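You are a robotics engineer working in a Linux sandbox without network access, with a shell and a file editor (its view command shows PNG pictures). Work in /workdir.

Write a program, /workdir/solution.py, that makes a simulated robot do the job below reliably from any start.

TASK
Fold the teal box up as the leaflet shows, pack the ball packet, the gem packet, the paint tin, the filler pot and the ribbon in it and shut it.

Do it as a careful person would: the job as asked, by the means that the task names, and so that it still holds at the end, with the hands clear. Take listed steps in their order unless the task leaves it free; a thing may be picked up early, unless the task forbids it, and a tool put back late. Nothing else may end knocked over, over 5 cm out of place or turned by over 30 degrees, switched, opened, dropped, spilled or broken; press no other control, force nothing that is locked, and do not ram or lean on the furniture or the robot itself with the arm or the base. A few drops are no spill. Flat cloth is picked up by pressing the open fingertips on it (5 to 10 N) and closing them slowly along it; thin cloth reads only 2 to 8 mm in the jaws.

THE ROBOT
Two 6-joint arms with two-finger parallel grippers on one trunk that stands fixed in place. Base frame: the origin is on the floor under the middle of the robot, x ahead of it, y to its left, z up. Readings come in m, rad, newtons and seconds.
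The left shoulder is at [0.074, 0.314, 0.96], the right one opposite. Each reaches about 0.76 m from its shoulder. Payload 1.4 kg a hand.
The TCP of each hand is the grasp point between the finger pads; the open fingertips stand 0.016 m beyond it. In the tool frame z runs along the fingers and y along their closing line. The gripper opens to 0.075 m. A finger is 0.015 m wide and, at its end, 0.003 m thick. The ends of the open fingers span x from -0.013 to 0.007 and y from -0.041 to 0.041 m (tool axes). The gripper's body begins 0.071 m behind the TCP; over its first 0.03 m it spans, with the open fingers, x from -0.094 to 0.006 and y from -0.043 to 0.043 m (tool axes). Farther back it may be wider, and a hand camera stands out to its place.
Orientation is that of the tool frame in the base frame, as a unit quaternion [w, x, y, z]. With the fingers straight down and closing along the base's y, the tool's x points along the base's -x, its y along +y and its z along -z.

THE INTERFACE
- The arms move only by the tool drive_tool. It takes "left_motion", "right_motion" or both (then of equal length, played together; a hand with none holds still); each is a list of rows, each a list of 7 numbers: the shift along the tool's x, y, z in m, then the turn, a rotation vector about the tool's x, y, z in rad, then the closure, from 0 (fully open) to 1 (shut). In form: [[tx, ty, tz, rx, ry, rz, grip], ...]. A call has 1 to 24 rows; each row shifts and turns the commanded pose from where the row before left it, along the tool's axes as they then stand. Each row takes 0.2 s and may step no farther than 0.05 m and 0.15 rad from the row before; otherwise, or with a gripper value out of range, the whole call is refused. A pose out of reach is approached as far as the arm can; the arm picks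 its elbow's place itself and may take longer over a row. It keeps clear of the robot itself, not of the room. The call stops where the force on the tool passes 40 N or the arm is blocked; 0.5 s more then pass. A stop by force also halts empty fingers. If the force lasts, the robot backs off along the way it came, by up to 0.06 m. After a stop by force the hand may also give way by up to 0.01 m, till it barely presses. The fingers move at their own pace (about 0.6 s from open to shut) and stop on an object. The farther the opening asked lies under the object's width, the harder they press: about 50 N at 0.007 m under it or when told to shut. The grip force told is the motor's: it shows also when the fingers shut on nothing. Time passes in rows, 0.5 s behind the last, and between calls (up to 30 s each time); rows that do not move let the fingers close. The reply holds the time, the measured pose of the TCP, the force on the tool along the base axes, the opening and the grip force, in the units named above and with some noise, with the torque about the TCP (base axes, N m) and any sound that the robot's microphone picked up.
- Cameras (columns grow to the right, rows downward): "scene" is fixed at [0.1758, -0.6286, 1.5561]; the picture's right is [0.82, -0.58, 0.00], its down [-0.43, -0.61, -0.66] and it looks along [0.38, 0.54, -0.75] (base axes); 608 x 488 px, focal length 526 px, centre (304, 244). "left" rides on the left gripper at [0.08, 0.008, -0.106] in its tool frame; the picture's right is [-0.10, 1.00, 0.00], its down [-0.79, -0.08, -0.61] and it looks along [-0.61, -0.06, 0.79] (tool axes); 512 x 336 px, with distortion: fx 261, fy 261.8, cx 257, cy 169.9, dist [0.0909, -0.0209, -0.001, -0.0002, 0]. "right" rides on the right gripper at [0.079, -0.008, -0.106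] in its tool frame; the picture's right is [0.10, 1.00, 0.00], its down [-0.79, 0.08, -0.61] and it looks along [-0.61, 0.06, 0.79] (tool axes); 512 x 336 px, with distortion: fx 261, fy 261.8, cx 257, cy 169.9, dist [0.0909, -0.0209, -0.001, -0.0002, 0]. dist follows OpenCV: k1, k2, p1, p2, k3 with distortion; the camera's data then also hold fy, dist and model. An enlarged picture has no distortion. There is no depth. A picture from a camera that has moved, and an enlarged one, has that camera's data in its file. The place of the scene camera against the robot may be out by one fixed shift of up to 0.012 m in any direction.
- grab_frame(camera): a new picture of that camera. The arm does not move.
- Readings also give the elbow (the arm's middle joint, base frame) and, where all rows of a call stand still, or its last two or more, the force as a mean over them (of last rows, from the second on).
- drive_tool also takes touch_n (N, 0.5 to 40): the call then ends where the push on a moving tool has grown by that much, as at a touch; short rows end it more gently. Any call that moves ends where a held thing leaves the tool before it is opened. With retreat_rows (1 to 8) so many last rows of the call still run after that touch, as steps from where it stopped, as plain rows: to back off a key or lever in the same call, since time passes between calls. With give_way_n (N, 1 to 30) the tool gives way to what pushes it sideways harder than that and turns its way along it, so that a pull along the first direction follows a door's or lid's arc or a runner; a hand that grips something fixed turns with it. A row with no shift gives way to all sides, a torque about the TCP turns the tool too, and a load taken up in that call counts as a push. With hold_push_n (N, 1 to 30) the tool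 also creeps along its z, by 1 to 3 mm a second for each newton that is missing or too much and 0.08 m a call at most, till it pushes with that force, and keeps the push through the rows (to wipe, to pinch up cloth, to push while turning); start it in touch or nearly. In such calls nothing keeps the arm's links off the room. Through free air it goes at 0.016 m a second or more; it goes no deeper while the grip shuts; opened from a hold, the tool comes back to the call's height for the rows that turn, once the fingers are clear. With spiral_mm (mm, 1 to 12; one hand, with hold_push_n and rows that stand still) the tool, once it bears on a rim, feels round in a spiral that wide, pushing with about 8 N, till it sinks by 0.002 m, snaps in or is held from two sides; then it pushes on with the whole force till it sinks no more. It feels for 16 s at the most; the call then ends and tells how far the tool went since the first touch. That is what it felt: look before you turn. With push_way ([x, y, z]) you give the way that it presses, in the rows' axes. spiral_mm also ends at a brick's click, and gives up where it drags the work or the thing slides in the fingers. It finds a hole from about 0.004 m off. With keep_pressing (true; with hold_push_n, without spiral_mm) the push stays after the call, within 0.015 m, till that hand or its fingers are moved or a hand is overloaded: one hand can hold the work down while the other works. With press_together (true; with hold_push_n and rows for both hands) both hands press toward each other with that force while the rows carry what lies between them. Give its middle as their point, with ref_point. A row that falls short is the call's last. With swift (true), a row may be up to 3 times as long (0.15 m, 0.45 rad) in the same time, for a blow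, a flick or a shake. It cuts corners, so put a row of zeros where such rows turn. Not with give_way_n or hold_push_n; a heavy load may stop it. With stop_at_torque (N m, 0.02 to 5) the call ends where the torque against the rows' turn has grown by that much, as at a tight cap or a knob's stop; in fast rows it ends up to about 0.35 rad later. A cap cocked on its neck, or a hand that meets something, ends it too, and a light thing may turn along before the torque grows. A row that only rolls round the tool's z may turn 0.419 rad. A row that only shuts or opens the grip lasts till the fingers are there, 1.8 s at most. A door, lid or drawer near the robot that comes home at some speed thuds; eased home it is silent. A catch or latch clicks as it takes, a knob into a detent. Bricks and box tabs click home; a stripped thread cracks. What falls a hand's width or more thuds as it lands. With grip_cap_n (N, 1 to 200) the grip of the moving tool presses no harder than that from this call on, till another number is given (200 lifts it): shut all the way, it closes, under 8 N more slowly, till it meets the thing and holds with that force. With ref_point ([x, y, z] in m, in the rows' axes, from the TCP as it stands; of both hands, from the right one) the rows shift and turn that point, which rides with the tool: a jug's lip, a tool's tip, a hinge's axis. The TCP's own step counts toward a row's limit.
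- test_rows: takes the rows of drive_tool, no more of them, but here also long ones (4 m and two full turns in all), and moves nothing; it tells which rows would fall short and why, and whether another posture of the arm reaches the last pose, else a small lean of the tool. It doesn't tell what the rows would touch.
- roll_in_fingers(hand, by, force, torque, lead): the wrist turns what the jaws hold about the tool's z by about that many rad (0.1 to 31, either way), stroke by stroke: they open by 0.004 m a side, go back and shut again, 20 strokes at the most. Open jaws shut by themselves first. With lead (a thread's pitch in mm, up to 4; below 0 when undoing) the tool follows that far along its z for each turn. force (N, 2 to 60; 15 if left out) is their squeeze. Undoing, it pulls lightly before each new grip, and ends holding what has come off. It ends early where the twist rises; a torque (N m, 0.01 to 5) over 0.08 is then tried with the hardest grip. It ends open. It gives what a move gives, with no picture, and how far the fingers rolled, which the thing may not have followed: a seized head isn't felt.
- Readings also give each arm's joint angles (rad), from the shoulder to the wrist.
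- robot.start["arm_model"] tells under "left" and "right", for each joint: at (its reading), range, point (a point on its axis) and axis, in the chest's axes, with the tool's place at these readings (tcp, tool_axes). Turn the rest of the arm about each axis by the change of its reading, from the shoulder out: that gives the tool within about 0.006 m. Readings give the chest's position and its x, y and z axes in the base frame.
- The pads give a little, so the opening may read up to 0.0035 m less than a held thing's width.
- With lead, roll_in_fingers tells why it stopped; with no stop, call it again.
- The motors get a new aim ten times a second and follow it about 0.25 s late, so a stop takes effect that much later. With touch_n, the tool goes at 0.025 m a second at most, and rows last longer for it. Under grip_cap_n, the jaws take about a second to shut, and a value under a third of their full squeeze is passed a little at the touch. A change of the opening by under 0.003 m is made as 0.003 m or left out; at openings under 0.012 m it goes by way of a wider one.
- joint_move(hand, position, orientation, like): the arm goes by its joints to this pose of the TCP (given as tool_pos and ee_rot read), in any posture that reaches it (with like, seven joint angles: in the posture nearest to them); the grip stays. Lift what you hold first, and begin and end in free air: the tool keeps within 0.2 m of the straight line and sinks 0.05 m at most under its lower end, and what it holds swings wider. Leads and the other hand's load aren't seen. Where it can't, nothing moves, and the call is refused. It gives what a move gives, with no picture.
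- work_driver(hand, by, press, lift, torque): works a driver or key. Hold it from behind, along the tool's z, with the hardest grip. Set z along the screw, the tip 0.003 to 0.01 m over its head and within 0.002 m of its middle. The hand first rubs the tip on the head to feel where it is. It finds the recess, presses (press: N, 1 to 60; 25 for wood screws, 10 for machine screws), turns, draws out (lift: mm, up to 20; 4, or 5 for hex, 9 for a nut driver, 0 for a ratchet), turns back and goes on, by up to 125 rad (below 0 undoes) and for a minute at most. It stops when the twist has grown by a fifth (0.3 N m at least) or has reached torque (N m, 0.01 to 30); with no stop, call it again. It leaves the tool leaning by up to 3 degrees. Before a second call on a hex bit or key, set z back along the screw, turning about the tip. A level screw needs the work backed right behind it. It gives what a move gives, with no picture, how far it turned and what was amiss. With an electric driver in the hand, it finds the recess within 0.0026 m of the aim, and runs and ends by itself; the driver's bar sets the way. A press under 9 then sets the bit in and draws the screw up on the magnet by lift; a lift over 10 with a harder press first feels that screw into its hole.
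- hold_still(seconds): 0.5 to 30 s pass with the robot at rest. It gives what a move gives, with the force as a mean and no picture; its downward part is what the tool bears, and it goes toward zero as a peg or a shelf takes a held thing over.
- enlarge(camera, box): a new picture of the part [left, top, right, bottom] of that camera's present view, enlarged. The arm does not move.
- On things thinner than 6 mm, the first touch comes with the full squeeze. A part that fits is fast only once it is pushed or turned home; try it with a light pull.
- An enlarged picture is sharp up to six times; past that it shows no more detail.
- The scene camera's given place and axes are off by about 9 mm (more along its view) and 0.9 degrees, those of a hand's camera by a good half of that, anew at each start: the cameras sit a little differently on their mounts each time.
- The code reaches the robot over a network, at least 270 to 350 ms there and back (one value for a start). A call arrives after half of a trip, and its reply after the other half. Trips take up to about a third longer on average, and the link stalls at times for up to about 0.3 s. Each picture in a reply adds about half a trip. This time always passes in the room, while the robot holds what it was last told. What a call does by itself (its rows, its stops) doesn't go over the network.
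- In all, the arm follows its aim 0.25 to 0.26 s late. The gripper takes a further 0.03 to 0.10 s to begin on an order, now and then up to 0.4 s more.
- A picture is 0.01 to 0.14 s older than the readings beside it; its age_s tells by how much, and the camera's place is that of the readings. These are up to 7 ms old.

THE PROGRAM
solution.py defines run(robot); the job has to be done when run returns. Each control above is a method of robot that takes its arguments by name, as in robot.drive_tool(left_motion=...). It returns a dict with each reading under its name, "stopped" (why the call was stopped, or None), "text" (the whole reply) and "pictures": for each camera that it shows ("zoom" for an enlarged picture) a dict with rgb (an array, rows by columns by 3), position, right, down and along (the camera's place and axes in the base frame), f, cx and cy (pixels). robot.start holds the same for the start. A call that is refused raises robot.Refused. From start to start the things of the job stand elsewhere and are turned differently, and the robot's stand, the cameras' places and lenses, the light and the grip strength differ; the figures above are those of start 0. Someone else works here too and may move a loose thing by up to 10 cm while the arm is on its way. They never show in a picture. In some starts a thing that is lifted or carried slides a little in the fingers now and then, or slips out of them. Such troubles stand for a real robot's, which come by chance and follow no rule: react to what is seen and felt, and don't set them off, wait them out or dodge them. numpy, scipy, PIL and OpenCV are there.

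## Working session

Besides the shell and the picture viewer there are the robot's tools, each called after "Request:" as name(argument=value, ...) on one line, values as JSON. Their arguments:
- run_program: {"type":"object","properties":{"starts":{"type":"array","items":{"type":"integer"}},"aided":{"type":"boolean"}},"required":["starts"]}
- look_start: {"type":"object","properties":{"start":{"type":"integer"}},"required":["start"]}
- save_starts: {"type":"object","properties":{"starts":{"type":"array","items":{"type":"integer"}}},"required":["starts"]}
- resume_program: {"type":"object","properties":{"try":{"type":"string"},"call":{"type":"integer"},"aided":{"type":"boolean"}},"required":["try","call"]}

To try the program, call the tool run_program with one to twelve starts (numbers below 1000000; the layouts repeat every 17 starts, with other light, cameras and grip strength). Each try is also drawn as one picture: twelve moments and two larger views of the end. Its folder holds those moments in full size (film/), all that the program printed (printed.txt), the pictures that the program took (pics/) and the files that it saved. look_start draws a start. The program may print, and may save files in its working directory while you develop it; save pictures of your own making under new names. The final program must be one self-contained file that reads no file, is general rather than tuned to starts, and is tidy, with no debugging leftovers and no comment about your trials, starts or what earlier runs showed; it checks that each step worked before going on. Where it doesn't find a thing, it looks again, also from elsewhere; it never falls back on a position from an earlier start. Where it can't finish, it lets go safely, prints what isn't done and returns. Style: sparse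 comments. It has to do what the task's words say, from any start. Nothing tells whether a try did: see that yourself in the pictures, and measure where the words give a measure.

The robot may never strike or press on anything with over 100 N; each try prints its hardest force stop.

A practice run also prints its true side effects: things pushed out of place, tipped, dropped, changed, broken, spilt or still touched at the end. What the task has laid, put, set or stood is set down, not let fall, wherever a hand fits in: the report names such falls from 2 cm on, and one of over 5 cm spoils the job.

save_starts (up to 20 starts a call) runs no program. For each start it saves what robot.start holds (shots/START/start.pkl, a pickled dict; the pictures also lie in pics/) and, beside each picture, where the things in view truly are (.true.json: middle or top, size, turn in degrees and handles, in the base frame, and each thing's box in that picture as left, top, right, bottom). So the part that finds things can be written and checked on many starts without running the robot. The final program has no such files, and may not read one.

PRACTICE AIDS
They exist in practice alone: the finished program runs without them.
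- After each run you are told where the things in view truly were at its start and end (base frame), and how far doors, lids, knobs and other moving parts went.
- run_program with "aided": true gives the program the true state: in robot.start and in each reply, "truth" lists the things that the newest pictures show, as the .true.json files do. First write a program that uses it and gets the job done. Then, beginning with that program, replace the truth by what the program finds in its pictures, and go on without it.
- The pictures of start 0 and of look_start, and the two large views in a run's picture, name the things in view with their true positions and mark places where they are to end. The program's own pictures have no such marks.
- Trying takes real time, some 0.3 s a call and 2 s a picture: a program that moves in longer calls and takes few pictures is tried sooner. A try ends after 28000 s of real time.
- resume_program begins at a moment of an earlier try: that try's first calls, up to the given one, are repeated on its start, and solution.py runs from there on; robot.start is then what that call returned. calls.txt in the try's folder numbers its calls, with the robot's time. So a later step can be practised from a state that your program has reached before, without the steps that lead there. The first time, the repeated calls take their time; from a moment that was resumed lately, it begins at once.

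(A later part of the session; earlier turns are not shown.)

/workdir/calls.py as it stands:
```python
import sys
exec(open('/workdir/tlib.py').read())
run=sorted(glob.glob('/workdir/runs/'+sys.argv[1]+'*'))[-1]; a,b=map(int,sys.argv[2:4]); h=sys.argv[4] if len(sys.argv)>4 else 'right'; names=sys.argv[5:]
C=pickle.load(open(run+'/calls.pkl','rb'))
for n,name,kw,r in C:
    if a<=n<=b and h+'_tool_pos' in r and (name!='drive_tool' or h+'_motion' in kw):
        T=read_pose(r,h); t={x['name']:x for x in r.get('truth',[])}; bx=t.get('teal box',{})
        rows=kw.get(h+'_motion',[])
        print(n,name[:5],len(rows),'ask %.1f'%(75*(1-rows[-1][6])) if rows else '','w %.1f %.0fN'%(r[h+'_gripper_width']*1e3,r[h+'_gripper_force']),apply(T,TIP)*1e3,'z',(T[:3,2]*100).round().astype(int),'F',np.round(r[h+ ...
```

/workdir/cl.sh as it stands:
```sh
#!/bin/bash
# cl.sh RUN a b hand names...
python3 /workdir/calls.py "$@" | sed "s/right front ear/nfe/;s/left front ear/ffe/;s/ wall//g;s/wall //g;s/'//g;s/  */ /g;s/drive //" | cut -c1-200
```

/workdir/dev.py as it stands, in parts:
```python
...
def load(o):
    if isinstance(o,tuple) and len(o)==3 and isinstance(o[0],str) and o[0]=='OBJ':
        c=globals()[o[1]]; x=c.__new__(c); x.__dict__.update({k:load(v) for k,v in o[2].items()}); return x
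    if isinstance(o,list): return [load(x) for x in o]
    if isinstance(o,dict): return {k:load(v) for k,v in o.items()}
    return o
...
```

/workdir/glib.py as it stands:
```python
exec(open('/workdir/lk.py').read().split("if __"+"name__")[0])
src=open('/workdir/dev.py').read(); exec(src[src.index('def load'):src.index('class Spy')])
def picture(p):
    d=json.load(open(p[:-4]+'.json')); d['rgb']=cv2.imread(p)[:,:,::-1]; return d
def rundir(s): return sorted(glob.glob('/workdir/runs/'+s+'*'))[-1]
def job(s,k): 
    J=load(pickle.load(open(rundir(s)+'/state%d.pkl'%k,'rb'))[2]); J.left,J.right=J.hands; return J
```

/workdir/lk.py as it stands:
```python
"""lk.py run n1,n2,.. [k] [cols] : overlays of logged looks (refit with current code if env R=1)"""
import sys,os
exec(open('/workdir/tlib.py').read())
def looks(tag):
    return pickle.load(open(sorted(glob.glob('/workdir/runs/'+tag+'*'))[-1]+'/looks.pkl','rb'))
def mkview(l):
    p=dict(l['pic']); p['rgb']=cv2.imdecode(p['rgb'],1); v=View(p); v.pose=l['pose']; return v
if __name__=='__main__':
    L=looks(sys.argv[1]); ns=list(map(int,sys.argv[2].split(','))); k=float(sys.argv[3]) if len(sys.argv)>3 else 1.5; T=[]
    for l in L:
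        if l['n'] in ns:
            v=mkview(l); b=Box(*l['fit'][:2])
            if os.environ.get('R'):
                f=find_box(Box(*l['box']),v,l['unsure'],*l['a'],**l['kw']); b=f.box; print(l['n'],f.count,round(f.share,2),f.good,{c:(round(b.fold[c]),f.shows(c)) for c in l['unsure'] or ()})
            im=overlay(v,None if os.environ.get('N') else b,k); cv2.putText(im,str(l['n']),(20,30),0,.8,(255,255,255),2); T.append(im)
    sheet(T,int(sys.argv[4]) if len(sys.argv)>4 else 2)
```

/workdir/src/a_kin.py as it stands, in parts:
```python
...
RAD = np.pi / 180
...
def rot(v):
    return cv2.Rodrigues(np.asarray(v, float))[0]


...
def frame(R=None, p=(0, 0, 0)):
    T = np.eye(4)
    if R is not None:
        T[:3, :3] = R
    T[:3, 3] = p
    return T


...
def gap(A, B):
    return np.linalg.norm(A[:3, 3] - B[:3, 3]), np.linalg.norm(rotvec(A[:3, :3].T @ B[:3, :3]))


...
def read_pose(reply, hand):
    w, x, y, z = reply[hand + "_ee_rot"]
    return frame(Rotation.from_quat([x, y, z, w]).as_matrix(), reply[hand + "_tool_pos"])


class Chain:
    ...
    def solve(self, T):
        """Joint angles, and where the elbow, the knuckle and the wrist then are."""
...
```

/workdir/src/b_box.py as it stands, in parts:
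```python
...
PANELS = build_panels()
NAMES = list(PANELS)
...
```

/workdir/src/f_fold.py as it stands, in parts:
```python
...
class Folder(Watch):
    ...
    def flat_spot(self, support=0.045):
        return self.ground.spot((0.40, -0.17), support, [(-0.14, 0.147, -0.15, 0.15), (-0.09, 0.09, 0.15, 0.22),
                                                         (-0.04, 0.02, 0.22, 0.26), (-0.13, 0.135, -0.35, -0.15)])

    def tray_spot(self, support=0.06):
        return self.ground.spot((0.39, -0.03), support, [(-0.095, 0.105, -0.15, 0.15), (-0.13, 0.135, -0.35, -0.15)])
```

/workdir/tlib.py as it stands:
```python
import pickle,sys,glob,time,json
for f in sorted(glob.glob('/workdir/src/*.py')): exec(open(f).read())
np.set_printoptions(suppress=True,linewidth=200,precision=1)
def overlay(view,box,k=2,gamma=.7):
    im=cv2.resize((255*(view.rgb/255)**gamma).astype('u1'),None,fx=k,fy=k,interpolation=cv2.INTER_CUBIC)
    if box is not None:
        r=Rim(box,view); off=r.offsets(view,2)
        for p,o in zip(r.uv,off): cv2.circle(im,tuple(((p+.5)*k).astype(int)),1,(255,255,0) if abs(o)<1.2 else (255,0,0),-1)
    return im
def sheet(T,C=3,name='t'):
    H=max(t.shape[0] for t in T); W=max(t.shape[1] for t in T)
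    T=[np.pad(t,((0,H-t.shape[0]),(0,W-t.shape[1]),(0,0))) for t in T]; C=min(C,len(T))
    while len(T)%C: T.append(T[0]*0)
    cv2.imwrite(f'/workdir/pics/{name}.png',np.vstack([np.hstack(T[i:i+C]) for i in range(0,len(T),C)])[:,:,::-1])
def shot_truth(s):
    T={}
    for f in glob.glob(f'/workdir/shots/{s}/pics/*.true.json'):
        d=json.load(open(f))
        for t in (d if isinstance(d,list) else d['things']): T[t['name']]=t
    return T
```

```bash
cd /workdir && ./cl.sh 068_start3 194 294 left "x" | cut -c1-140 | head -30; ./cl.sh 068_start3 250 292 right "right front ear" "right side" | cut -c1-140; python3 - <<'E'
exec(open('/workdir/tlib.py').read())
T=shot_truth(3); print(T['supplies board'])
E
```

```text
195 24 ask 0.0 w 0.0 45N [341.5 1.6 837. ] z [ -5 -66 -75] F [-4 2 -1] [0.394, -0.252, 0.742] {}
197 4 ask 0.0 w 0.0 45N [339.7 -61.5 752.6] z [ -6 -66 -75] F [-4 4 2] [0.394, -0.252, 0.742] {}
198 1 ask 0.0 w 0.0 45N [342.1 -64.6 751.9] z [ -5 -66 -75] F [-1 1 1] [0.394, -0.252, 0.742] {}
199 3 ask 0.0 w 0.0 45N [342.9 -66.1 745.3] z [ -5 -66 -75] F [-2 2 2] [0.394, -0.253, 0.742] {}
200 4 ask 0.0 w 0.0 45N [344.3 -63. 741.2] z [ -4 -65 -76] F [-3 0 12] [0.394, -0.253, 0.742] {}
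209 hold_ 0 w 0.0 44N [344.2 -63.9 741.6] z [ -4 -65 -76] F [-1 0 12] [0.394, -0.254, 0.742] {}
223 hold_ 0 w 0.0 45N [344.2 -64. 741.6] z [ -4 -65 -76] F [ 0 0 12] [0.391, -0.255, 0.742] {}
237 hold_ 0 w 0.0 45N [344.3 -64.1 741.6] z [ -5 -65 -76] F [-2 1 13] [0.392, -0.254, 0.743] 1 {}
244 4 ask 0.0 w 0.0 45N [343.4 -66.6 745.2] z [ -5 -66 -75] F [2 0 0] [0.392, -0.255, 0.742] {}
245 4 ask 0.0 w 0.0 45N [343.4 -4.5 837.3] z [ -5 -66 -75] F [ 3 -2 -2] [0.392, -0.255, 0.742] {}
246 17 ask 0.0 w 0.0 44N [451.1 -1.9 844. ] z [ -6 -67 -74] F [-3 1 0] [0.392, -0.255, 0.742] {}
248 4 ask 0.0 w 0.0 44N [454.9 -65.2 766.5] z [ -5 -67 -74] F [-1 1 3] [0.392, -0.255, 0.742] {}
249 1 ask 0.0 w 0.0 45N [456.5 -68.5 765.4] z [ -6 -68 -73] F [-5 3 4] [0.392, -0.255, 0.742] {}
250 2 ask 0.0 w 0.0 44N [459.6 -73.7 762.3] z [ -5 -70 -71] F [-3 2 5] [0.392, -0.255, 0.742] {}
251 4 ask 0.0 w 0.0 45N [461.2 -70.6 758.1] z [ -4 -68 -73] F [-3 2 18] [0.392, -0.255, 0.742] {}
260 hold_ 0 w 0.0 44N [462.5 -71.2 757.4] z [ -4 -68 -73] F [-2 1 16] [0.335, -0.285, 0.742] {}
274 hold_ 0 w 0.0 45N [464.1 -72.2 757.1] z [ -3 -68 -73] F [-2 0 17] [0.277, -0.285, 0.743] 1 {}
288 hold_ 0 w 0.0 44N [465.1 -72.5 756.8] z [ -2 -68 -73] F [-2 0 16] [0.272, -0.281, 0.75] 5 {}
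293 4 ask 0.0 w 0.0 45N [465.6 -75.2 760.7] z [ -3 -70 -72] F [-2 -1 3] [0.276, -0.282, 0.742] 1 {}
294 4 ask 0.0 w 0.0 44N [456.2 -4.7 833.1] z [ -6 -66 -75] F [ 2 -1 -1] [0.276, -0.282, 0.742] 1 {}
252 20 ask 40.0 w 39.9 0N [ 303.2 -123.6 835.5] z [ 1 -2 -100] F [-1 -1 1] [0.392, -0.255, 0.742] {nfe: -0.1, right side: 74.3}
254 3 ask 40.0 w 39.9 0N [ 303.2 -125.4 773. ] z [ 1 -3 -100] F [0 0 1] [0.392, -0.255, 0.742] {nfe: -0.1, right side: 74.3}
255 1 ask 40.0 w 39.9 0N [ 304.3 -126.4 771.6] z [ 1 -3 -100] F [1 1 2] [0.392, -0.255, 0.742] {nfe: -0.1, right side: 74.3}
256 1 ask 15.0 w 15.0 0N [ 304.1 -126.3 771.1] z [ 1 -3 -100] F [0 0 1] [0.392, -0.255, 0.742] {nfe: -0.1, right side: 74.3}
257 1 ask 0.0 w 2.0 60N [ 305.7 -126.3 772. ] z [ 1 -3 -100] F [-1 0 1] [0.381, -0.256, 0.744] 2 {nfe: -0.2, right side: 86.6}
258 24 ask 0.0 w 2.0 60N [ 354.6 -188.1 775.4] z [ 0 -2 -100] F [1 1 1] [0.336, -0.285, 0.742] {nfe: 75.3, right side: 88.5}
259 7 ask 0.0 w 2.0 60N [ 335.9 -208.5 774.6] z [ -2 -2 -100] F [6 1 1] [0.335, -0.285, 0.742] {nfe: 108.2, right side: 89.0}
260 hold_ 0 w 2.0 60N [ 335.8 -209. 774.5] z [ -2 -2 -100] F [2 1 1] [0.335, -0.285, 0.742] {nfe: 108.3, right side: 89.0}
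261 8 ask 0.0 w 2.0 60N [ 357.2 -174.7 776. ] z [ 0 -2 -100] F [-5 -3 1] [0.336, -0.286, 0.742] {nfe: 58.5, right side: 88.2}
262 1 ask 26.0 w 26.0 0N [ 357.1 -172.9 776.2] z [ 0 -2 -100] F [ 0 -1 -1] [0.336, -0.286, 0.742] {nfe: 58.3, right side: 74.5}
263 3 ask 26.0 w 26.0 0N [ 351.5 -173.8 842. ] z [ -1 -2 -100] F [-3 -2 -1] [0.336, -0.286, 0.742] {nfe: 58.3, right side: 74.5}
265 13 ask 0.0 w 0.0 45N [ 265. -181.6 877.6] z [ 9 -2 -100] F [2 0 1] [0.336, -0.286, 0.742] {nfe: 58.3, right side: 74.5}
267 12 ask 40.0 w 39.9 0N [ 339.9 -170.7 846.2] z [ -1 -3 -100] F [-2 0 0] [0.336, -0.286, 0.742] {nfe: 58.3, right side: 74.5}
269 2 ask 40.0 w 39.9 0N [ 344.5 -171. 787.5] z [ 0 -3 -100] F [0 1 2] [0.336, -0.286, 0.742] {nfe: 58.3, right side: 74.5}
270 1 ask 40.0 w 39.9 0N [ 343.4 -173.2 783.8] z [ -2 -4 -100] F [0 0 1] [0.336, -0.286, 0.742] {nfe: 58.3, right side: 74.5}
271 1 ask 15.0 w 15.0 0N [ 343.9 -173. 783.6] z [ -1 -4 -100] F [0 0 0] [0.336, -0.286, 0.742] {nfe: 58.3, right side: 74.5}
272 1 ask 0.0 w 2.2 60N [ 338.2 -176.3 784.8] z [ -4 -5 -100] F [1 0 1] [0.334, -0.283, 0.743] 1 {nfe: 68.2, right side: 78.1}
273 16 ask 0.0 w 2.0 60N [ 311.6 -209.4 779.4] z [ -2 1 -100] F [2 0 5] [0.276, -0.285, 0.743] 1 {nfe: 108.7, right side: 80.1}
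274 hold_ 0 w 2.0 60N [ 311.6 -209.5 779.3] z [ -2 1 -100] F [1 1 4] [0.277, -0.285, 0.743] 1 {nfe: 108.7, right side: 80.2}
275 8 ask 0.0 w 2.4 60N [ 336.6 -190.8 786.1] z [ -6 0 -100] F [-3 0 6] [0.278, -0.283, 0.746] 3 {nfe: 63.9, right side: 82.9}
276 1 ask 26.0 w 26.4 0N [ 347.6 -194.6 782.1] z [ -1 -2 -100] F [-1 0 3] [0.278, -0.283, 0.742] {nfe: 63.8, right side: 74.5}
277 3 ask 26.0 w 26.4 0N [ 344. -192.9 843.6] z [ -2 -3 -100] F [-1 0 -2] [0.278, -0.283, 0.742] {nfe: 63.8, right side: 74.5}
279 12 ask 0.0 w 0.0 42N [ 284.8 -161.8 878.8] z [ 5 -12 -99] F [1 0 0] [0.278, -0.283, 0.742] {nfe: 63.8, right side: 74.5}
281 14 ask 40.0 w 39.9 0N [ 339.9 -186.1 847.2] z [-16 4 -99] F [-2 0 0] [0.278, -0.283, 0.742] {nfe: 63.8, right side: 74.5}
283 2 ask 40.0 w 39.9 0N [ 336.8 -185.6 789.6] z [-16 5 -99] F [1 0 1] [0.278, -0.283, 0.742] {nfe: 63.8, right side: 74.5}
284 1 ask 40.0 w 39.9 0N [ 334.5 -185.7 786.4] z [-18 5 -98] F [-5 -1 2] [0.278, -0.283, 0.742] {nfe: 63.8, right side: 74.5}
285 1 ask 15.0 w 15.0 0N [ 334. -184.8 786.1] z [-18 4 -98] F [-1 0 0] [0.278, -0.283, 0.742] {nfe: 63.8, right side: 74.5}
286 1 ask 0.0 w 2.0 60N [ 328.8 -183.8 788.1] z [-20 5 -98] F [0 0 3] [0.28, -0.28, 0.744] 2 {nfe: 69.5, right side: 78.9}
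287 16 ask 0.0 w 2.0 60N [ 292.9 -202.3 778.5] z [ 3 16 -99] F [1 1 1] [0.272, -0.281, 0.75] 5 {nfe: 133.8, right side: 80.9}
288 hold_ 0 w 2.0 60N [ 292.8 -202.3 778.5] z [ 3 16 -99] F [1 0 1] [0.272, -0.281, 0.75] 5 {nfe: 133.8, right side: 80.9}
289 8 ask 0.0 w 2.0 60N [ 324.5 -199.3 783. ] z [-14 14 -98] F [-3 1 4] [0.276, -0.282, 0.742] 1 {nfe: 88.1, right side: 79.2}
290 1 ask 26.0 w 26.0 0N [ 325.6 -202.3 781.7] z [-13 12 -98] F [-1 0 1] [0.276, -0.282, 0.742] 1 {nfe: 79.1, right side: 74.6}
291 3 ask 26.0 w 26.0 0N [ 332. -211.2 844.4] z [-14 11 -98] F [ 2 1 -3] [0.276, -0.282, 0.742] 1 {nfe: 79.1, right side: 74.3}Traceback (most recent call last):
  File "<stdin>", line 2, in <module>
KeyError: 'supplies board'
```

```bash
cd /workdir && cat > /tmp/g.py <<'E'
exec(open('/workdir/glib.py').read())
T=[]
for s in sys.argv[1:]:
    J=job(s,1); G=J.ground; im=np.repeat((G.blocked[::-1,::-1]*200).astype('u1')[...,None],3,2); im=cv2.resize(im,None,fx=3,fy=3,interpolation=0)
    def px(x,y): return int((G.YS[-1]-y)/G.CELL*3),int((G.XS[-1]-x)/G.CELL*3)
    L=pickle.load(open(rundir(s)+'/looks.pkl','rb')); tr=[l['T'] for l in L if 'supplies board' in l['T']][0]
    b=tr['supplies board']; print(b)
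    R=rot(Z*b['yaw']*RAD)[:2,:2]; c=np.array(b['centre'][:2])
    cv2.polylines(im,[np.array([px(*(c+R@[x*b['size'][0]/2,y*b['size'][1]/2])) for x,y in ((1,1),(1,-1),(-1,-1),(-1,1))])],True,(255,0,0))
    for sp,col in ((J.flat_spot(),(0,255,0)),(J.tray_spot(),(0,200,255))):
        for n in NAMES: cv2.polylines(im,[np.array([px(*(p+sp[:2])) for p in PANELS[n][3]])],True,col)
    T.append(im)
sheet(T,2)
E
python3 /tmp/g.py 068_start3 068_start5; ls runs/068_start3/pics | head -30
```

```text
{'name': 'supplies board', 'centre': [0.471, 0.1, 0.758], 'size': [0.16, 0.27, 0.036], 'yaw': 152.0, 'tilt': 0, 'foot_top_z': [0.74, 0.776]}
{'name': 'supplies board', 'centre': [0.396, 0.244, 0.758], 'size': [0.16, 0.27, 0.036], 'yaw': 5.0, 'tilt': 0, 'foot_top_z': [0.74, 0.776]}
000_left.json
000_left.png
000_right.json
000_right.png
000_scene.json
000_scene.png
002_scene.json
002_scene.png
005_right.json
005_right.png
007_right.json
007_right.png
010_right.json
010_right.png
012_right.json
012_right.png
015_right.json
015_right.png
017_right.json
017_right.png
020_right.json
020_right.png
022_right.json
022_right.png
025_right.json
025_right.png
027_right.json
027_right.png
031_right.json
031_right.png
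```

View /workdir/pics/t.png

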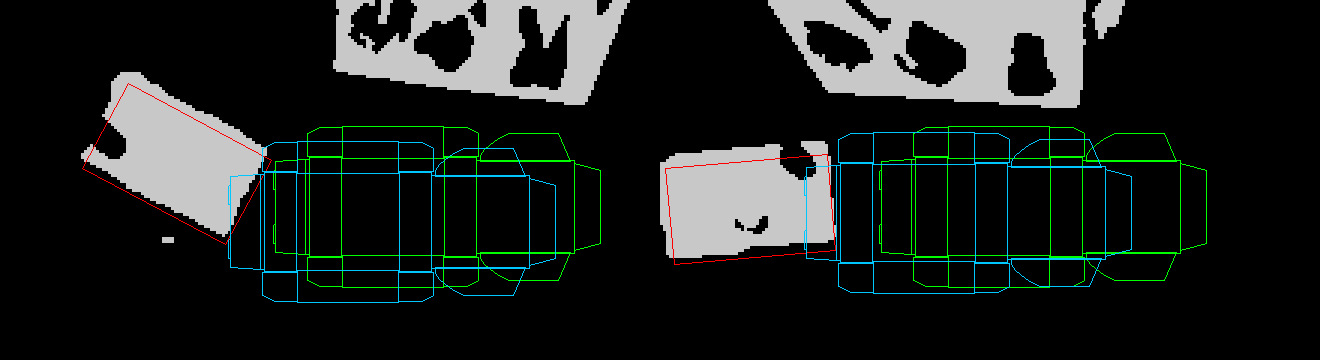

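```bash
cd /workdir && cat > /tmp/q.py <<'E'
exec(open('/workdir/glib.py').read())
J=job(sys.argv[1],int(sys.argv[2])); h=J.right
C=pickle.load(open(rundir(sys.argv[1])+'/calls.pkl','rb'))
a,b=map(int,sys.argv[3:5]); T=None
for n,name,kw,r in C:
    if a<=n<=b and 'right_tool_pos' in r:
        R=read_pose(r,'right')
        if T is None: T=R
        elif 'right_motion' in kw:
            for row in kw['right_motion']: T=T@frame(rot(np.array(row[3:6])),row[:3])
        q=h.chain.solve(R)[0]; qc=h.chain.solve(T)[0]
        print(n,np.round(q/RAD,1),'lead',np.round((qc-q)/RAD,1),'gap %.3f %.2f'%gap(R,T),np.round(r['right_ft_force']),np.round(r['right_wrist_torque'],2).tolist())
print(h.chain.range.T/RAD)
E
python3 /tmp/q.py 068_start3 8 511 519;python3 /tmp/q.py 068_start3 1 39 47; cat src/a_kin.py | sed -n 60,149p
```

```text
511 [ -11.    50.    84.5   51.9   90.1 -101.5] lead [0. 0. 0. 0. 0. 0.] gap 0.000 0.00 [-1.  0.  1.] [0.01, 0.02, 0.0]
512 [ -11.3   50.3   84.4   52.1   90.1 -101.8] lead [ 0.  -0.3  0.3 -0.1  0.  -0. ] gap 0.001 0.00 [-2.  1.  1.] [-0.02, -0.01, -0.03]
513 [ -11.3   50.3   84.4   52.1   90.1 -101.8] lead [ 0.  -0.6  0.6 -0.3  0.1 -0.1] gap 0.002 0.00 [ 0. -0.  0.] [0.02, -0.02, -0.02]
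514 [ -11.3   50.5   84.6   51.5   90.  -101.8] lead [ 0.   0.2  0.7 -0.9  0.1 -0.1] gap 0.004 0.00 [0. 0. 4.] [0.03, -0.15, 0.05]
515 [ -11.3   50.4   85.5   50.6   89.4 -101.6] lead [-0.2  7.2  3.7 -2.1 -5.7 -0.2] gap 0.079 0.18 [-4.  2. 26.] [-0.16, -0.87, 0.22]
516 [ -11.1   50.2   86.3   50.1   89.8 -101.5] lead [-0.4  6.8  4.  -1.6 -6.1 -0.4] gap 0.079 0.19 [ 3.  0. 25.] [0.02, 0.32, 0.03]
517 [ -11.2   50.    86.7   49.8   89.8 -101.5] lead [-0.3  6.7  4.1 -1.3 -6.  -0.4] gap 0.080 0.20 [ 2.  2. 25.] [-0.1, 0.48, -0.06]
518 [ -14.7   30.5  137.   -21.8   82.2 -104.1] lead [-0.2  2.   3.1 12.3 -0.6  2.9] gap 0.094 0.31 [ 1. -0.  1.] [-0.04, -0.08, 0.04]
519 [ -14.8   30.5  137.   -20.8   82.1 -104.1] lead [-0.1  1.9  3.1 11.4 -0.4  2.9] gap 0.090 0.30 [-0. -0.  0.] [-0.08, -0.1, 0.1]
[[-148.   -88.    28.1  -88.     2.  -118. ]
 [ 173.   118.   175.    88.   178.   118. ]]
39 [-10.4  71.3  43.3  72.4  89.2 -84.2] lead [0. 0. 0. 0. 0. 0.] gap 0.000 0.00 [-10.   2.   2.] [0.01, -0.05, -0.06]
40 [-10.3  71.4  43.   72.4  89.1 -84.1] lead [-0.1  0.5  0.8 -1.2  0.1 -0.1] gap 0.008 0.00 [-1.  0.  2.] [-0.01, -0.16, 0.03]
41 [-10.4  71.8  42.8  72.5  88.7 -83.6] lead [ 0.   7.4  3.9 -4.8 -4.4 -0.6] gap 0.085 0.14 [-3.  0. 23.] [-0.25, -0.71, 0.09]
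42 [-10.4  70.8  45.   70.3  88.8 -83.6] lead [ 0.1  7.2  4.1 -3.4 -4.5 -0.5] gap 0.086 0.16 [ 2.  0. 23.] [0.07, 0.41, -0.02]
43 [-10.2  69.3  48.1  68.4  88.8 -83.5] lead [-0.   7.5  3.5 -2.2 -4.5 -0.5] gap 0.086 0.17 [ 5. -1. 21.] [0.14, 0.55, -0.06]
44 [ -7.6  40.2 115.9  -8.9  95.5 -83.1] lead [ 0.1  3.4  2.9  9.5 -1.9  1.1] gap 0.089 0.28 [ 3. -0. 11.] [0.1, 0.06, -0.02]
45 [ -7.6  40.1 116.   -9.   95.5 -83.1] lead [ 0.2  3.5  2.8  9.5 -1.9  1.1] gap 0.089 0.28 [ 2. -1. 11.] [0.08, 0.07, 0.01]
46 [ -7.6  40.  113.3  -8.3  96.6 -84.5] lead [-0.1  3.6  2.6 11.3 -3.1  2.2] gap 0.096 0.31 [0. 0. 0.] [-0.04, -0.09, 0.0]
47 [ -7.6  40.  113.3  -7.6  96.5 -84.5] lead [-0.1  3.6  2.6 10.6 -3.   2.2] gap 0.094 0.30 [-0. -0. -0.] [-0.06, -0.12, 0.01]
[[-148.   -88.    28.1  -88.     2.  -118. ]
 [ 173.   118.   175.    88.   178.   118. ]]
    return np.column_stack([x, np.cross(z, x), z])


def heading(a):
    return np.array([np.cos(a), np.sin(a), 0.0])


def read_pose(reply, hand):
    w, x, y, z = reply[hand + "_ee_rot"]
    return frame(Rotation.from_quat([x, y, z, w]).as_matrix(), reply[hand + "_tool_pos"])


class Chain:
    """The six joints of one arm."""

    USED = [0, 1, 3, 4, 5, 6]
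    MASSES = np.array([0, 1.4, 1.0, 0.47, 0.4, 0.7])

    def __init__(self, start, hand):
        model = start["arm_model"][hand]
        chest = np.array(start["chest position"])
        self.at = np.array(model["at"])[self.USED]
        self.range = np.array(model["range"])[self.USED]
        self.point = np.array(model["point"])[self.USED] + chest
        self.axis = np.array([unit(a) for a in np.array(model["axis"])[self.USED]])
        axes = np.array(model["tool_axes"])
        self.tool = frame(aim(axes[2], axes[0]), np.array(model["tcp"]) + chest)
        p, a = self.point, self.axis
        wrist = p[5] + a[5] * ((p[4] - p[5]) @ a[5])
        self.wrist = apply(inv(self.tool), wrist)
        self.offset = np.linalg.norm((p[1] - p[0])[:2])
        self.links = [np.linalg.norm(v) for v in (p[2] - p[1], p[3] - p[2], wrist - p[3])]
        self.centres = [p[0], (p[1] + p[2]) / 2, (p[2] + p[3]) / 2, (p[3] + wrist) / 2, wrist,
                        apply(self.tool, [-0.04, 0, -0.09])]
        self.sign = np.array([a[0, 2], 1, 1, 1, -a[4] @ np.cross(a[1], unit(p[3] - wrist)),
                              a[5] @ self.tool[:3, 2]]).round()
        self.zero = np.zeros(6)
        self.zero = self.at - self.solve(self.tool)[0]
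        self.range[2, 0] = self.zero[2] + 0.25

    def frames(self, q):
        T, out = np.eye(4), []
        for point, axis, turn in zip(self.point, self.axis, q - self.at):
            T = T @ about(point, axis * turn)
            out.append(T)
        return out

    def forward(self, q):
        return self.frames(q)[-1] @ self.tool

    def axes(self, frames):
        return (np.array([apply(T, p) for T, p in zip(frames, self.point)]),
                np.array([T[:3, :3] @ a for T, a in zip(frames, self.axis)]))

    def torques(self, q, point, force):
        """What the joints have to give for a force at a point of the tool."""
        frames = self.frames(q)
        points, axes = self.axes(frames)
        return (axes * np.cross(apply(frames[-1] @ self.tool, point) - points, force)).sum(1)

    def weights(self, q):
        """What the joints have to give to carry the arm."""
        frames = self.frames(q)
        points, axes = self.axes(frames)
        centres = np.array([apply(T, c) for T, c in zip(frames, self.centres)])
        beyond = np.triu(np.ones((6, 6))) * self.MASSES
        return (axes * np.cross(beyond @ centres - beyond.sum(1)[:, None] * points, 9.81 * Z)).sum(1)

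    def solve(self, T):
        """Joint angles, and where the elbow, the knuckle and the wrist then are."""
        wrist = apply(T, self.wrist)
        d = wrist - self.point[0]
        swing = np.arctan2(d[1], d[0])
        radial = heading(swing)
        normal = np.cross(Z, radial)
        z = T[:3, 2]
        u = unit(z - normal * (z @ normal))
        l1, l2, l3 = self.links
        shoulder = np.r_[self.point[0, :2], self.point[1, 2]] + self.offset * radial
        knuckle = wrist - l3 * u
        r, h = (knuckle - shoulder) @ radial, (knuckle - shoulder)[2]
        c = (r * r + h * h - l1 * l1 - l2 * l2) / (2 * l1 * l2)
        bend = np.arccos(np.clip(c, -1, 1))
        rise = np.arctan2(h, r) + np.arctan2(l2 * np.sin(bend), l1 + l2 * np.cos(bend))
        pitch = rise - bend + np.pi / 2 - np.arctan2(u @ radial, -u[2])
        back = np.cross(normal, u)
        roll = np.arctan2(np.cross(back, T[:3, 0]) @ z, back @ T[:3, 0])
        q = self.zero + self.sign * [swing, -rise, bend, pitch, -np.arcsin(z @ normal), roll]
        elbow = shoulder + l1 * (np.cos(rise) * radial + np.sin(rise) * Z)
        return q, (elbow, knuckle, wrist)
```

```bash
cd /workdir && ls && wc -l src/*.py && cat src/d_arm.py
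```

```text
__pycache__
calls.py
cl.sh
dev.py
glib.py
lk.py
mk.py
o.py
o.sh
old
pics
runs
sheet.py
shots
solution.py
src
start0
sub.py
tlib.py
  149 src/a_kin.py
  117 src/b_box.py
  203 src/c_see.py
  242 src/d_arm.py
  165 src/e_watch.py
  208 src/f_fold.py
  262 src/g_build.py
   46 src/i_run.py
 1392 total


OPENING = 0.075
TIP = np.array([-0.003, 0, 0.016])
NO_FORCE = np.zeros(3)


class Trouble(Exception):
    pass


def tool(z, cam, point, at=TIP):
    """The pose with the fingers along z, the camera towards cam and the tool's point at on this point."""
    R = aim(z, cam)
    return frame(R, point - R @ at)


def raised(pose, height):
    return frame(None, Z * height) @ pose


def backed(pose, distance):
    return pose @ frame(None, -Z * distance)


class Hand:
    """One arm: what it was told, where it is meant to be, and how its readings differ from the truth."""

    # joint offsets, base shift, camera shift and turn, give of the big and the small joints under weight
    PRIOR = np.r_[0, -0.03, np.zeros(13), 0.1 * RAD, 0.7 * RAD]
    SPREAD = np.r_[0.02, 0.04, 0.04, 0.08, 0.04, 0.03, [0.015] * 3, 0.004, 0.004, 0.007, [0.007] * 3, 0.04 * RAD, 0.3 * RAD]
    SOFTNESS = 1 / np.repeat([80, 10], 3)
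    FLEX = np.repeat([0.06, 0.42], 3) * RAD
    # balls that stand for the hand
    BALLS = np.array([(0, 0, 0, 24), (-12, 0, -35, 17), (-50, 0, -50, 17), (-12, 35, -85, 15), (-12, -35, -85, 15),
                      (-75, 35, -85, 15), (-75, -35, -85, 15), (-44, 0, -125, 32), (80, 0, -106, 15)]) / 1000

    def __init__(self, start, name):
        self.name = name
        self.chain = Chain(start, name)
        self.mount = inv(read_pose(start, name)) @ View(start["pictures"][name]).read
        self.errors = self.PRIOR.copy()
        self.width, self.at = OPENING, TIP
        self.note(start)
        self.yield_to_stop()
        self.adrift = False

    def note(self, reply):
        self.read = read_pose(reply, self.name)
        self.opening = reply[self.name + "_gripper_width"]

    def yield_to_stop(self):
        self.told, self.force, self.trim, self.adrift = self.read, NO_FORCE, np.zeros(6), True
        self.want = self.true(self.chain.solve(self.read)[0])

    def bend(self, q, errors):
        return errors[:6] - np.repeat(errors[15:], 3) * self.chain.weights(q)

    def true(self, q, errors=None):
        errors = self.errors if errors is None else errors
        return frame(None, errors[6:9]) @ self.chain.forward(q + self.bend(q, errors))

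    def joints(self, pose):
        """What the motors read when the hand truly has this pose."""
        q = self.chain.solve(frame(None, -self.errors[6:9]) @ pose)[0]
        return q - self.bend(q - self.bend(q, self.errors), self.errors)

    def camera(self, view, errors=None):
        errors = self.errors if errors is None else errors
        q = self.chain.solve(view.read @ inv(self.mount))[0]
        return self.true(q, errors) @ self.mount @ frame(rot(errors[12:15]), errors[9:12])

    def order(self, pose, force=NO_FORCE, at=TIP):
        """The joint angles to command so that the soft arm has this pose and pushes with this force."""
        q = self.joints(pose)
        if not force.any():
            return q
        lead = self.chain.torques(q, at, force) * (self.SOFTNESS + self.FLEX)
        shift, turn = gap(self.chain.forward(q), self.chain.forward(q + lead))
        return q + lead / max(1, shift / 0.085, turn / 0.28)

    @property
    def pose(self):
        q = self.chain.solve(self.read)[0]
        return self.true(q - self.FLEX * self.chain.torques(q, self.at, self.force))

    def ease(self, pose, force=NO_FORCE, at=TIP):
        """How far this pose keeps from the joints' ends, the trunk's plate and the other arm; below 0 it can't be had."""
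        return min(self.room(self.order(pose, f, at)) for f in ((force, NO_FORCE) if force.any() else (force,)))

    def balls(self, pose):
        elbow, knuckle, wrist = self.chain.solve(pose)[1]
        centres = np.vstack([apply(pose, self.BALLS[:, :3]), wrist, knuckle, (elbow + 3 * knuckle) / 4])
        return np.c_[centres, np.r_[self.BALLS[:, 3], 0.05, 0.04, 0.05]]

    def room(self, q):
        balls = self.balls(self.chain.forward(q))
        plate = np.hypot(np.maximum(balls[:, 0] - 0.175, 0), np.maximum(np.abs(balls[:, 2] - 0.858) - 0.038, 0))
        other = (np.linalg.norm(balls[:, None, :3] - self.others[:, :3], axis=2) - self.others[:, 3]).min(1)
        room = (np.minimum(plate, other) - balls[:, 3]).min()
        return min((q - self.chain.range[:, 0]).min(), (self.chain.range[:, 1] - q).min(), 3 * room)

    def easiest(self, options, poses, enough=0.07):
        """The first option whose poses are all had with ease, else the one that comes nearest to that."""
        best, most = None, -np.inf
        for option in options:
            ease = min(self.ease(*p) if isinstance(p, tuple) else self.ease(p) for p in poses(option))
            if ease > most:
                best, most = option, ease
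            if ease > enough:
                break
        return best

    def calibrate(self, sightings, spot, leeway):
        """Fits the errors to views of the box at rest; gives the box's spot and each view's misfit in m."""
        seen = [(view, inv(view.pose) @ fit.box.pose, fit.covariance[:6, :6]) for view, fit in sightings]
        seen = [(view, T, np.linalg.inv(np.linalg.cholesky(4 * C + np.diag(np.repeat([0.0005, 0.002], 3) ** 2))))
                for view, T, C in seen]
        prior, spread = np.r_[self.PRIOR, spot], np.r_[self.SPREAD, leeway, leeway, 5 * leeway]

        def misses(p):
            box = lying(*p[-3:])
            poses = [self.camera(view, p[:-3]) @ T for view, T, _ in seen]
            return [np.r_[T[:3, 3] - box[:3, 3], rotvec(T[:3, :3] @ box[:3, :3].T)] for T in poses]

        def residuals(p):
            return np.concatenate([W @ miss for miss, (_, _, W) in zip(misses(p), seen)] + [(p - prior) / spread])

        p = least_squares(residuals, np.r_[self.errors, spot], loss="soft_l1", f_scale=2, x_scale=spread, ftol=1e-3).x
        self.errors = p[:-3]
        self.want = self.true(self.chain.solve(self.told)[0])
        return p[-3:], np.linalg.norm(np.array(misses(p))[:, :3], axis=1)


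class Rig:
    """Moves the hands by true poses."""

    def __init__(self, robot):
        self.robot = robot
        self.left, self.right = self.hands = [Hand(robot.start, name) for name in ("left", "right")]
        self.clicks = 0
        self.note(robot.start)

    def note(self, reply):
        for hand in self.hands:
            hand.note(reply)
        for hand, other in (self.hands, self.hands[::-1]):
            hand.others = other.balls(other.read)
        self.clicks += sum(line.count("click") for line in reply.get("text", "").split("\n") if line.startswith("heard"))
        return reply

    def wait(self, seconds):
        self.note(self.robot.hold_still(seconds=seconds))

    def view(self, hand):
        view = View(self.robot.grab_frame(camera=hand.name)["pictures"][hand.name])
        view.pose = hand.camera(view)
        return view

    def play(self, hand, steps, cap=200):
        """Drives through joint angles and openings. A card's edge that slips off a finger is no reason to stop."""
        for _ in range(50):
            rows, reached, told = [], [], hand.told
            for index, (q, width) in enumerate(steps):
                pose = hand.chain.forward(np.clip(q, *(hand.chain.range + [0.005, -0.005]).T))
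                shift, turn = gap(told, pose)
                count = int(max(shift / 0.048, turn / 0.145)) + 1
                for way in [blend(told, pose, (i + 1) / count) for i in range(count)]:
                    step, told = inv(told) @ way, way
                    rows.append([*step[:3, 3].tolist(), *rotvec(step[:3, :3]).tolist(),
                                 float(np.clip(1 - width / OPENING, 0, 1))])
                    reached.append((index, way))
            reply = self.note(self.robot.drive_tool(**{hand.name + "_motion": rows[:24]}, grip_cap_n=cap))
            stop = reply["stopped"] or ("out of reach" in reply["text"] and "the arm can't reach the pose")
            if stop and "left the tool" in stop:
                for each in self.hands:
                    each.told, each.adrift = each.read, True
                for other in self.hands:
                    if other is not hand and other.force.any():
                        self.move(other, other.want, force=other.force, at=other.at)
                steps = steps[reached[int(re.search(r"row (\d+)", stop)[1]) - 1][0]:]
            elif stop:
                for each in self.hands if reply["stopped"] else [hand]:
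                    each.yield_to_stop()
                raise Trouble(stop)
            elif len(rows) > 24:
                hand.told, steps = reached[23][1], steps[reached[24][0]:]
            else:
                hand.told = told
                return
        raise Trouble("the arm keeps being stopped")

    def move(self, hand, poses, width=None, force=NO_FORCE, at=TIP, speed=0.15, turn=0.7, settle=0, cap=200):
        """Goes straight from pose to pose; settle is how often the arm's lag is then made up for."""
        poses = poses if isinstance(poses, list) else [poses]
        widths = width if isinstance(width, list) else [hand.width if width is None else width] * len(poses)
        steps = []
        for pose, hand.width in zip(poses, widths):
            shift, angle = gap(hand.want, pose)
            count = int(max(5 * shift / speed, 5 * angle / turn, np.linalg.norm(force - hand.force) / 4)) + 1
            for s in np.arange(1, count + 1) / count:
                q = hand.order(blend(hand.want, pose, s), (1 - s) * hand.force + s * force, at)
                steps.append((q + hand.trim, hand.width))
            hand.want, hand.force, hand.at = pose, force, at
        self.play(hand, steps, cap)
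        for _ in range(settle):
            if np.linalg.norm(apply(hand.pose, at) - apply(hand.want, at)) < 0.001:
                break
            lag = hand.joints(hand.want) - hand.joints(hand.pose)
            hand.trim = np.clip(hand.trim + 0.8 * lag, -0.03, 0.03)
            self.play(hand, [(hand.order(hand.want, force, at) + hand.trim, hand.width)], cap)

    def grip(self, hand, width, cap=200):
        self.move(hand, hand.want, width, hand.force, hand.at, cap=cap)

    def travel(self, hand, pose, width=None, over=0.0):
        """Goes by the joints through free air, with the fingertips at least at the height over on a long way."""
        way = [hand.want, pose]
        shift, turn = gap(*way)
        if shift > 0.05 or turn > 0.5:
            way[1:1] = [raised(T, max(0, over - apply(T, TIP)[2])) for T in way]
        if hand.adrift:
            self.anchor(hand)
        low, high = (hand.chain.range + [0.01, -0.01]).T
        way = [np.clip(hand.joints(T), low, high) for T in way]
        hand.width = hand.width if width is None else width
        steps = []
        for a, b in zip(way, way[1:]):
            count = int(np.abs(b - a) @ [0.5, 0.5, 0.4, 0.25, 0.2, 0.05] / 0.06 + np.abs(b - a).max() / 0.16) + 1
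            steps += [(q, hand.width) for q in np.linspace(a, b, count + 1)[1:]]
        hand.want, hand.force, hand.trim = hand.true(way[-1]), NO_FORCE, np.zeros(6)
        self.play(hand, steps)

    def anchor(self, hand):
        """After a stop the commanded pose is known only roughly; a move by the joints sets it anew."""
        pose = hand.read
        x, y, z, w = Rotation.from_matrix(pose[:3, :3]).as_quat().tolist()
        try:
            self.note(self.robot.joint_move(hand=hand.name, position=pose[:3, 3].tolist(), orientation=[w, x, y, z]))
        except self.robot.Refused:
            return
        hand.told, hand.adrift = pose, False
```

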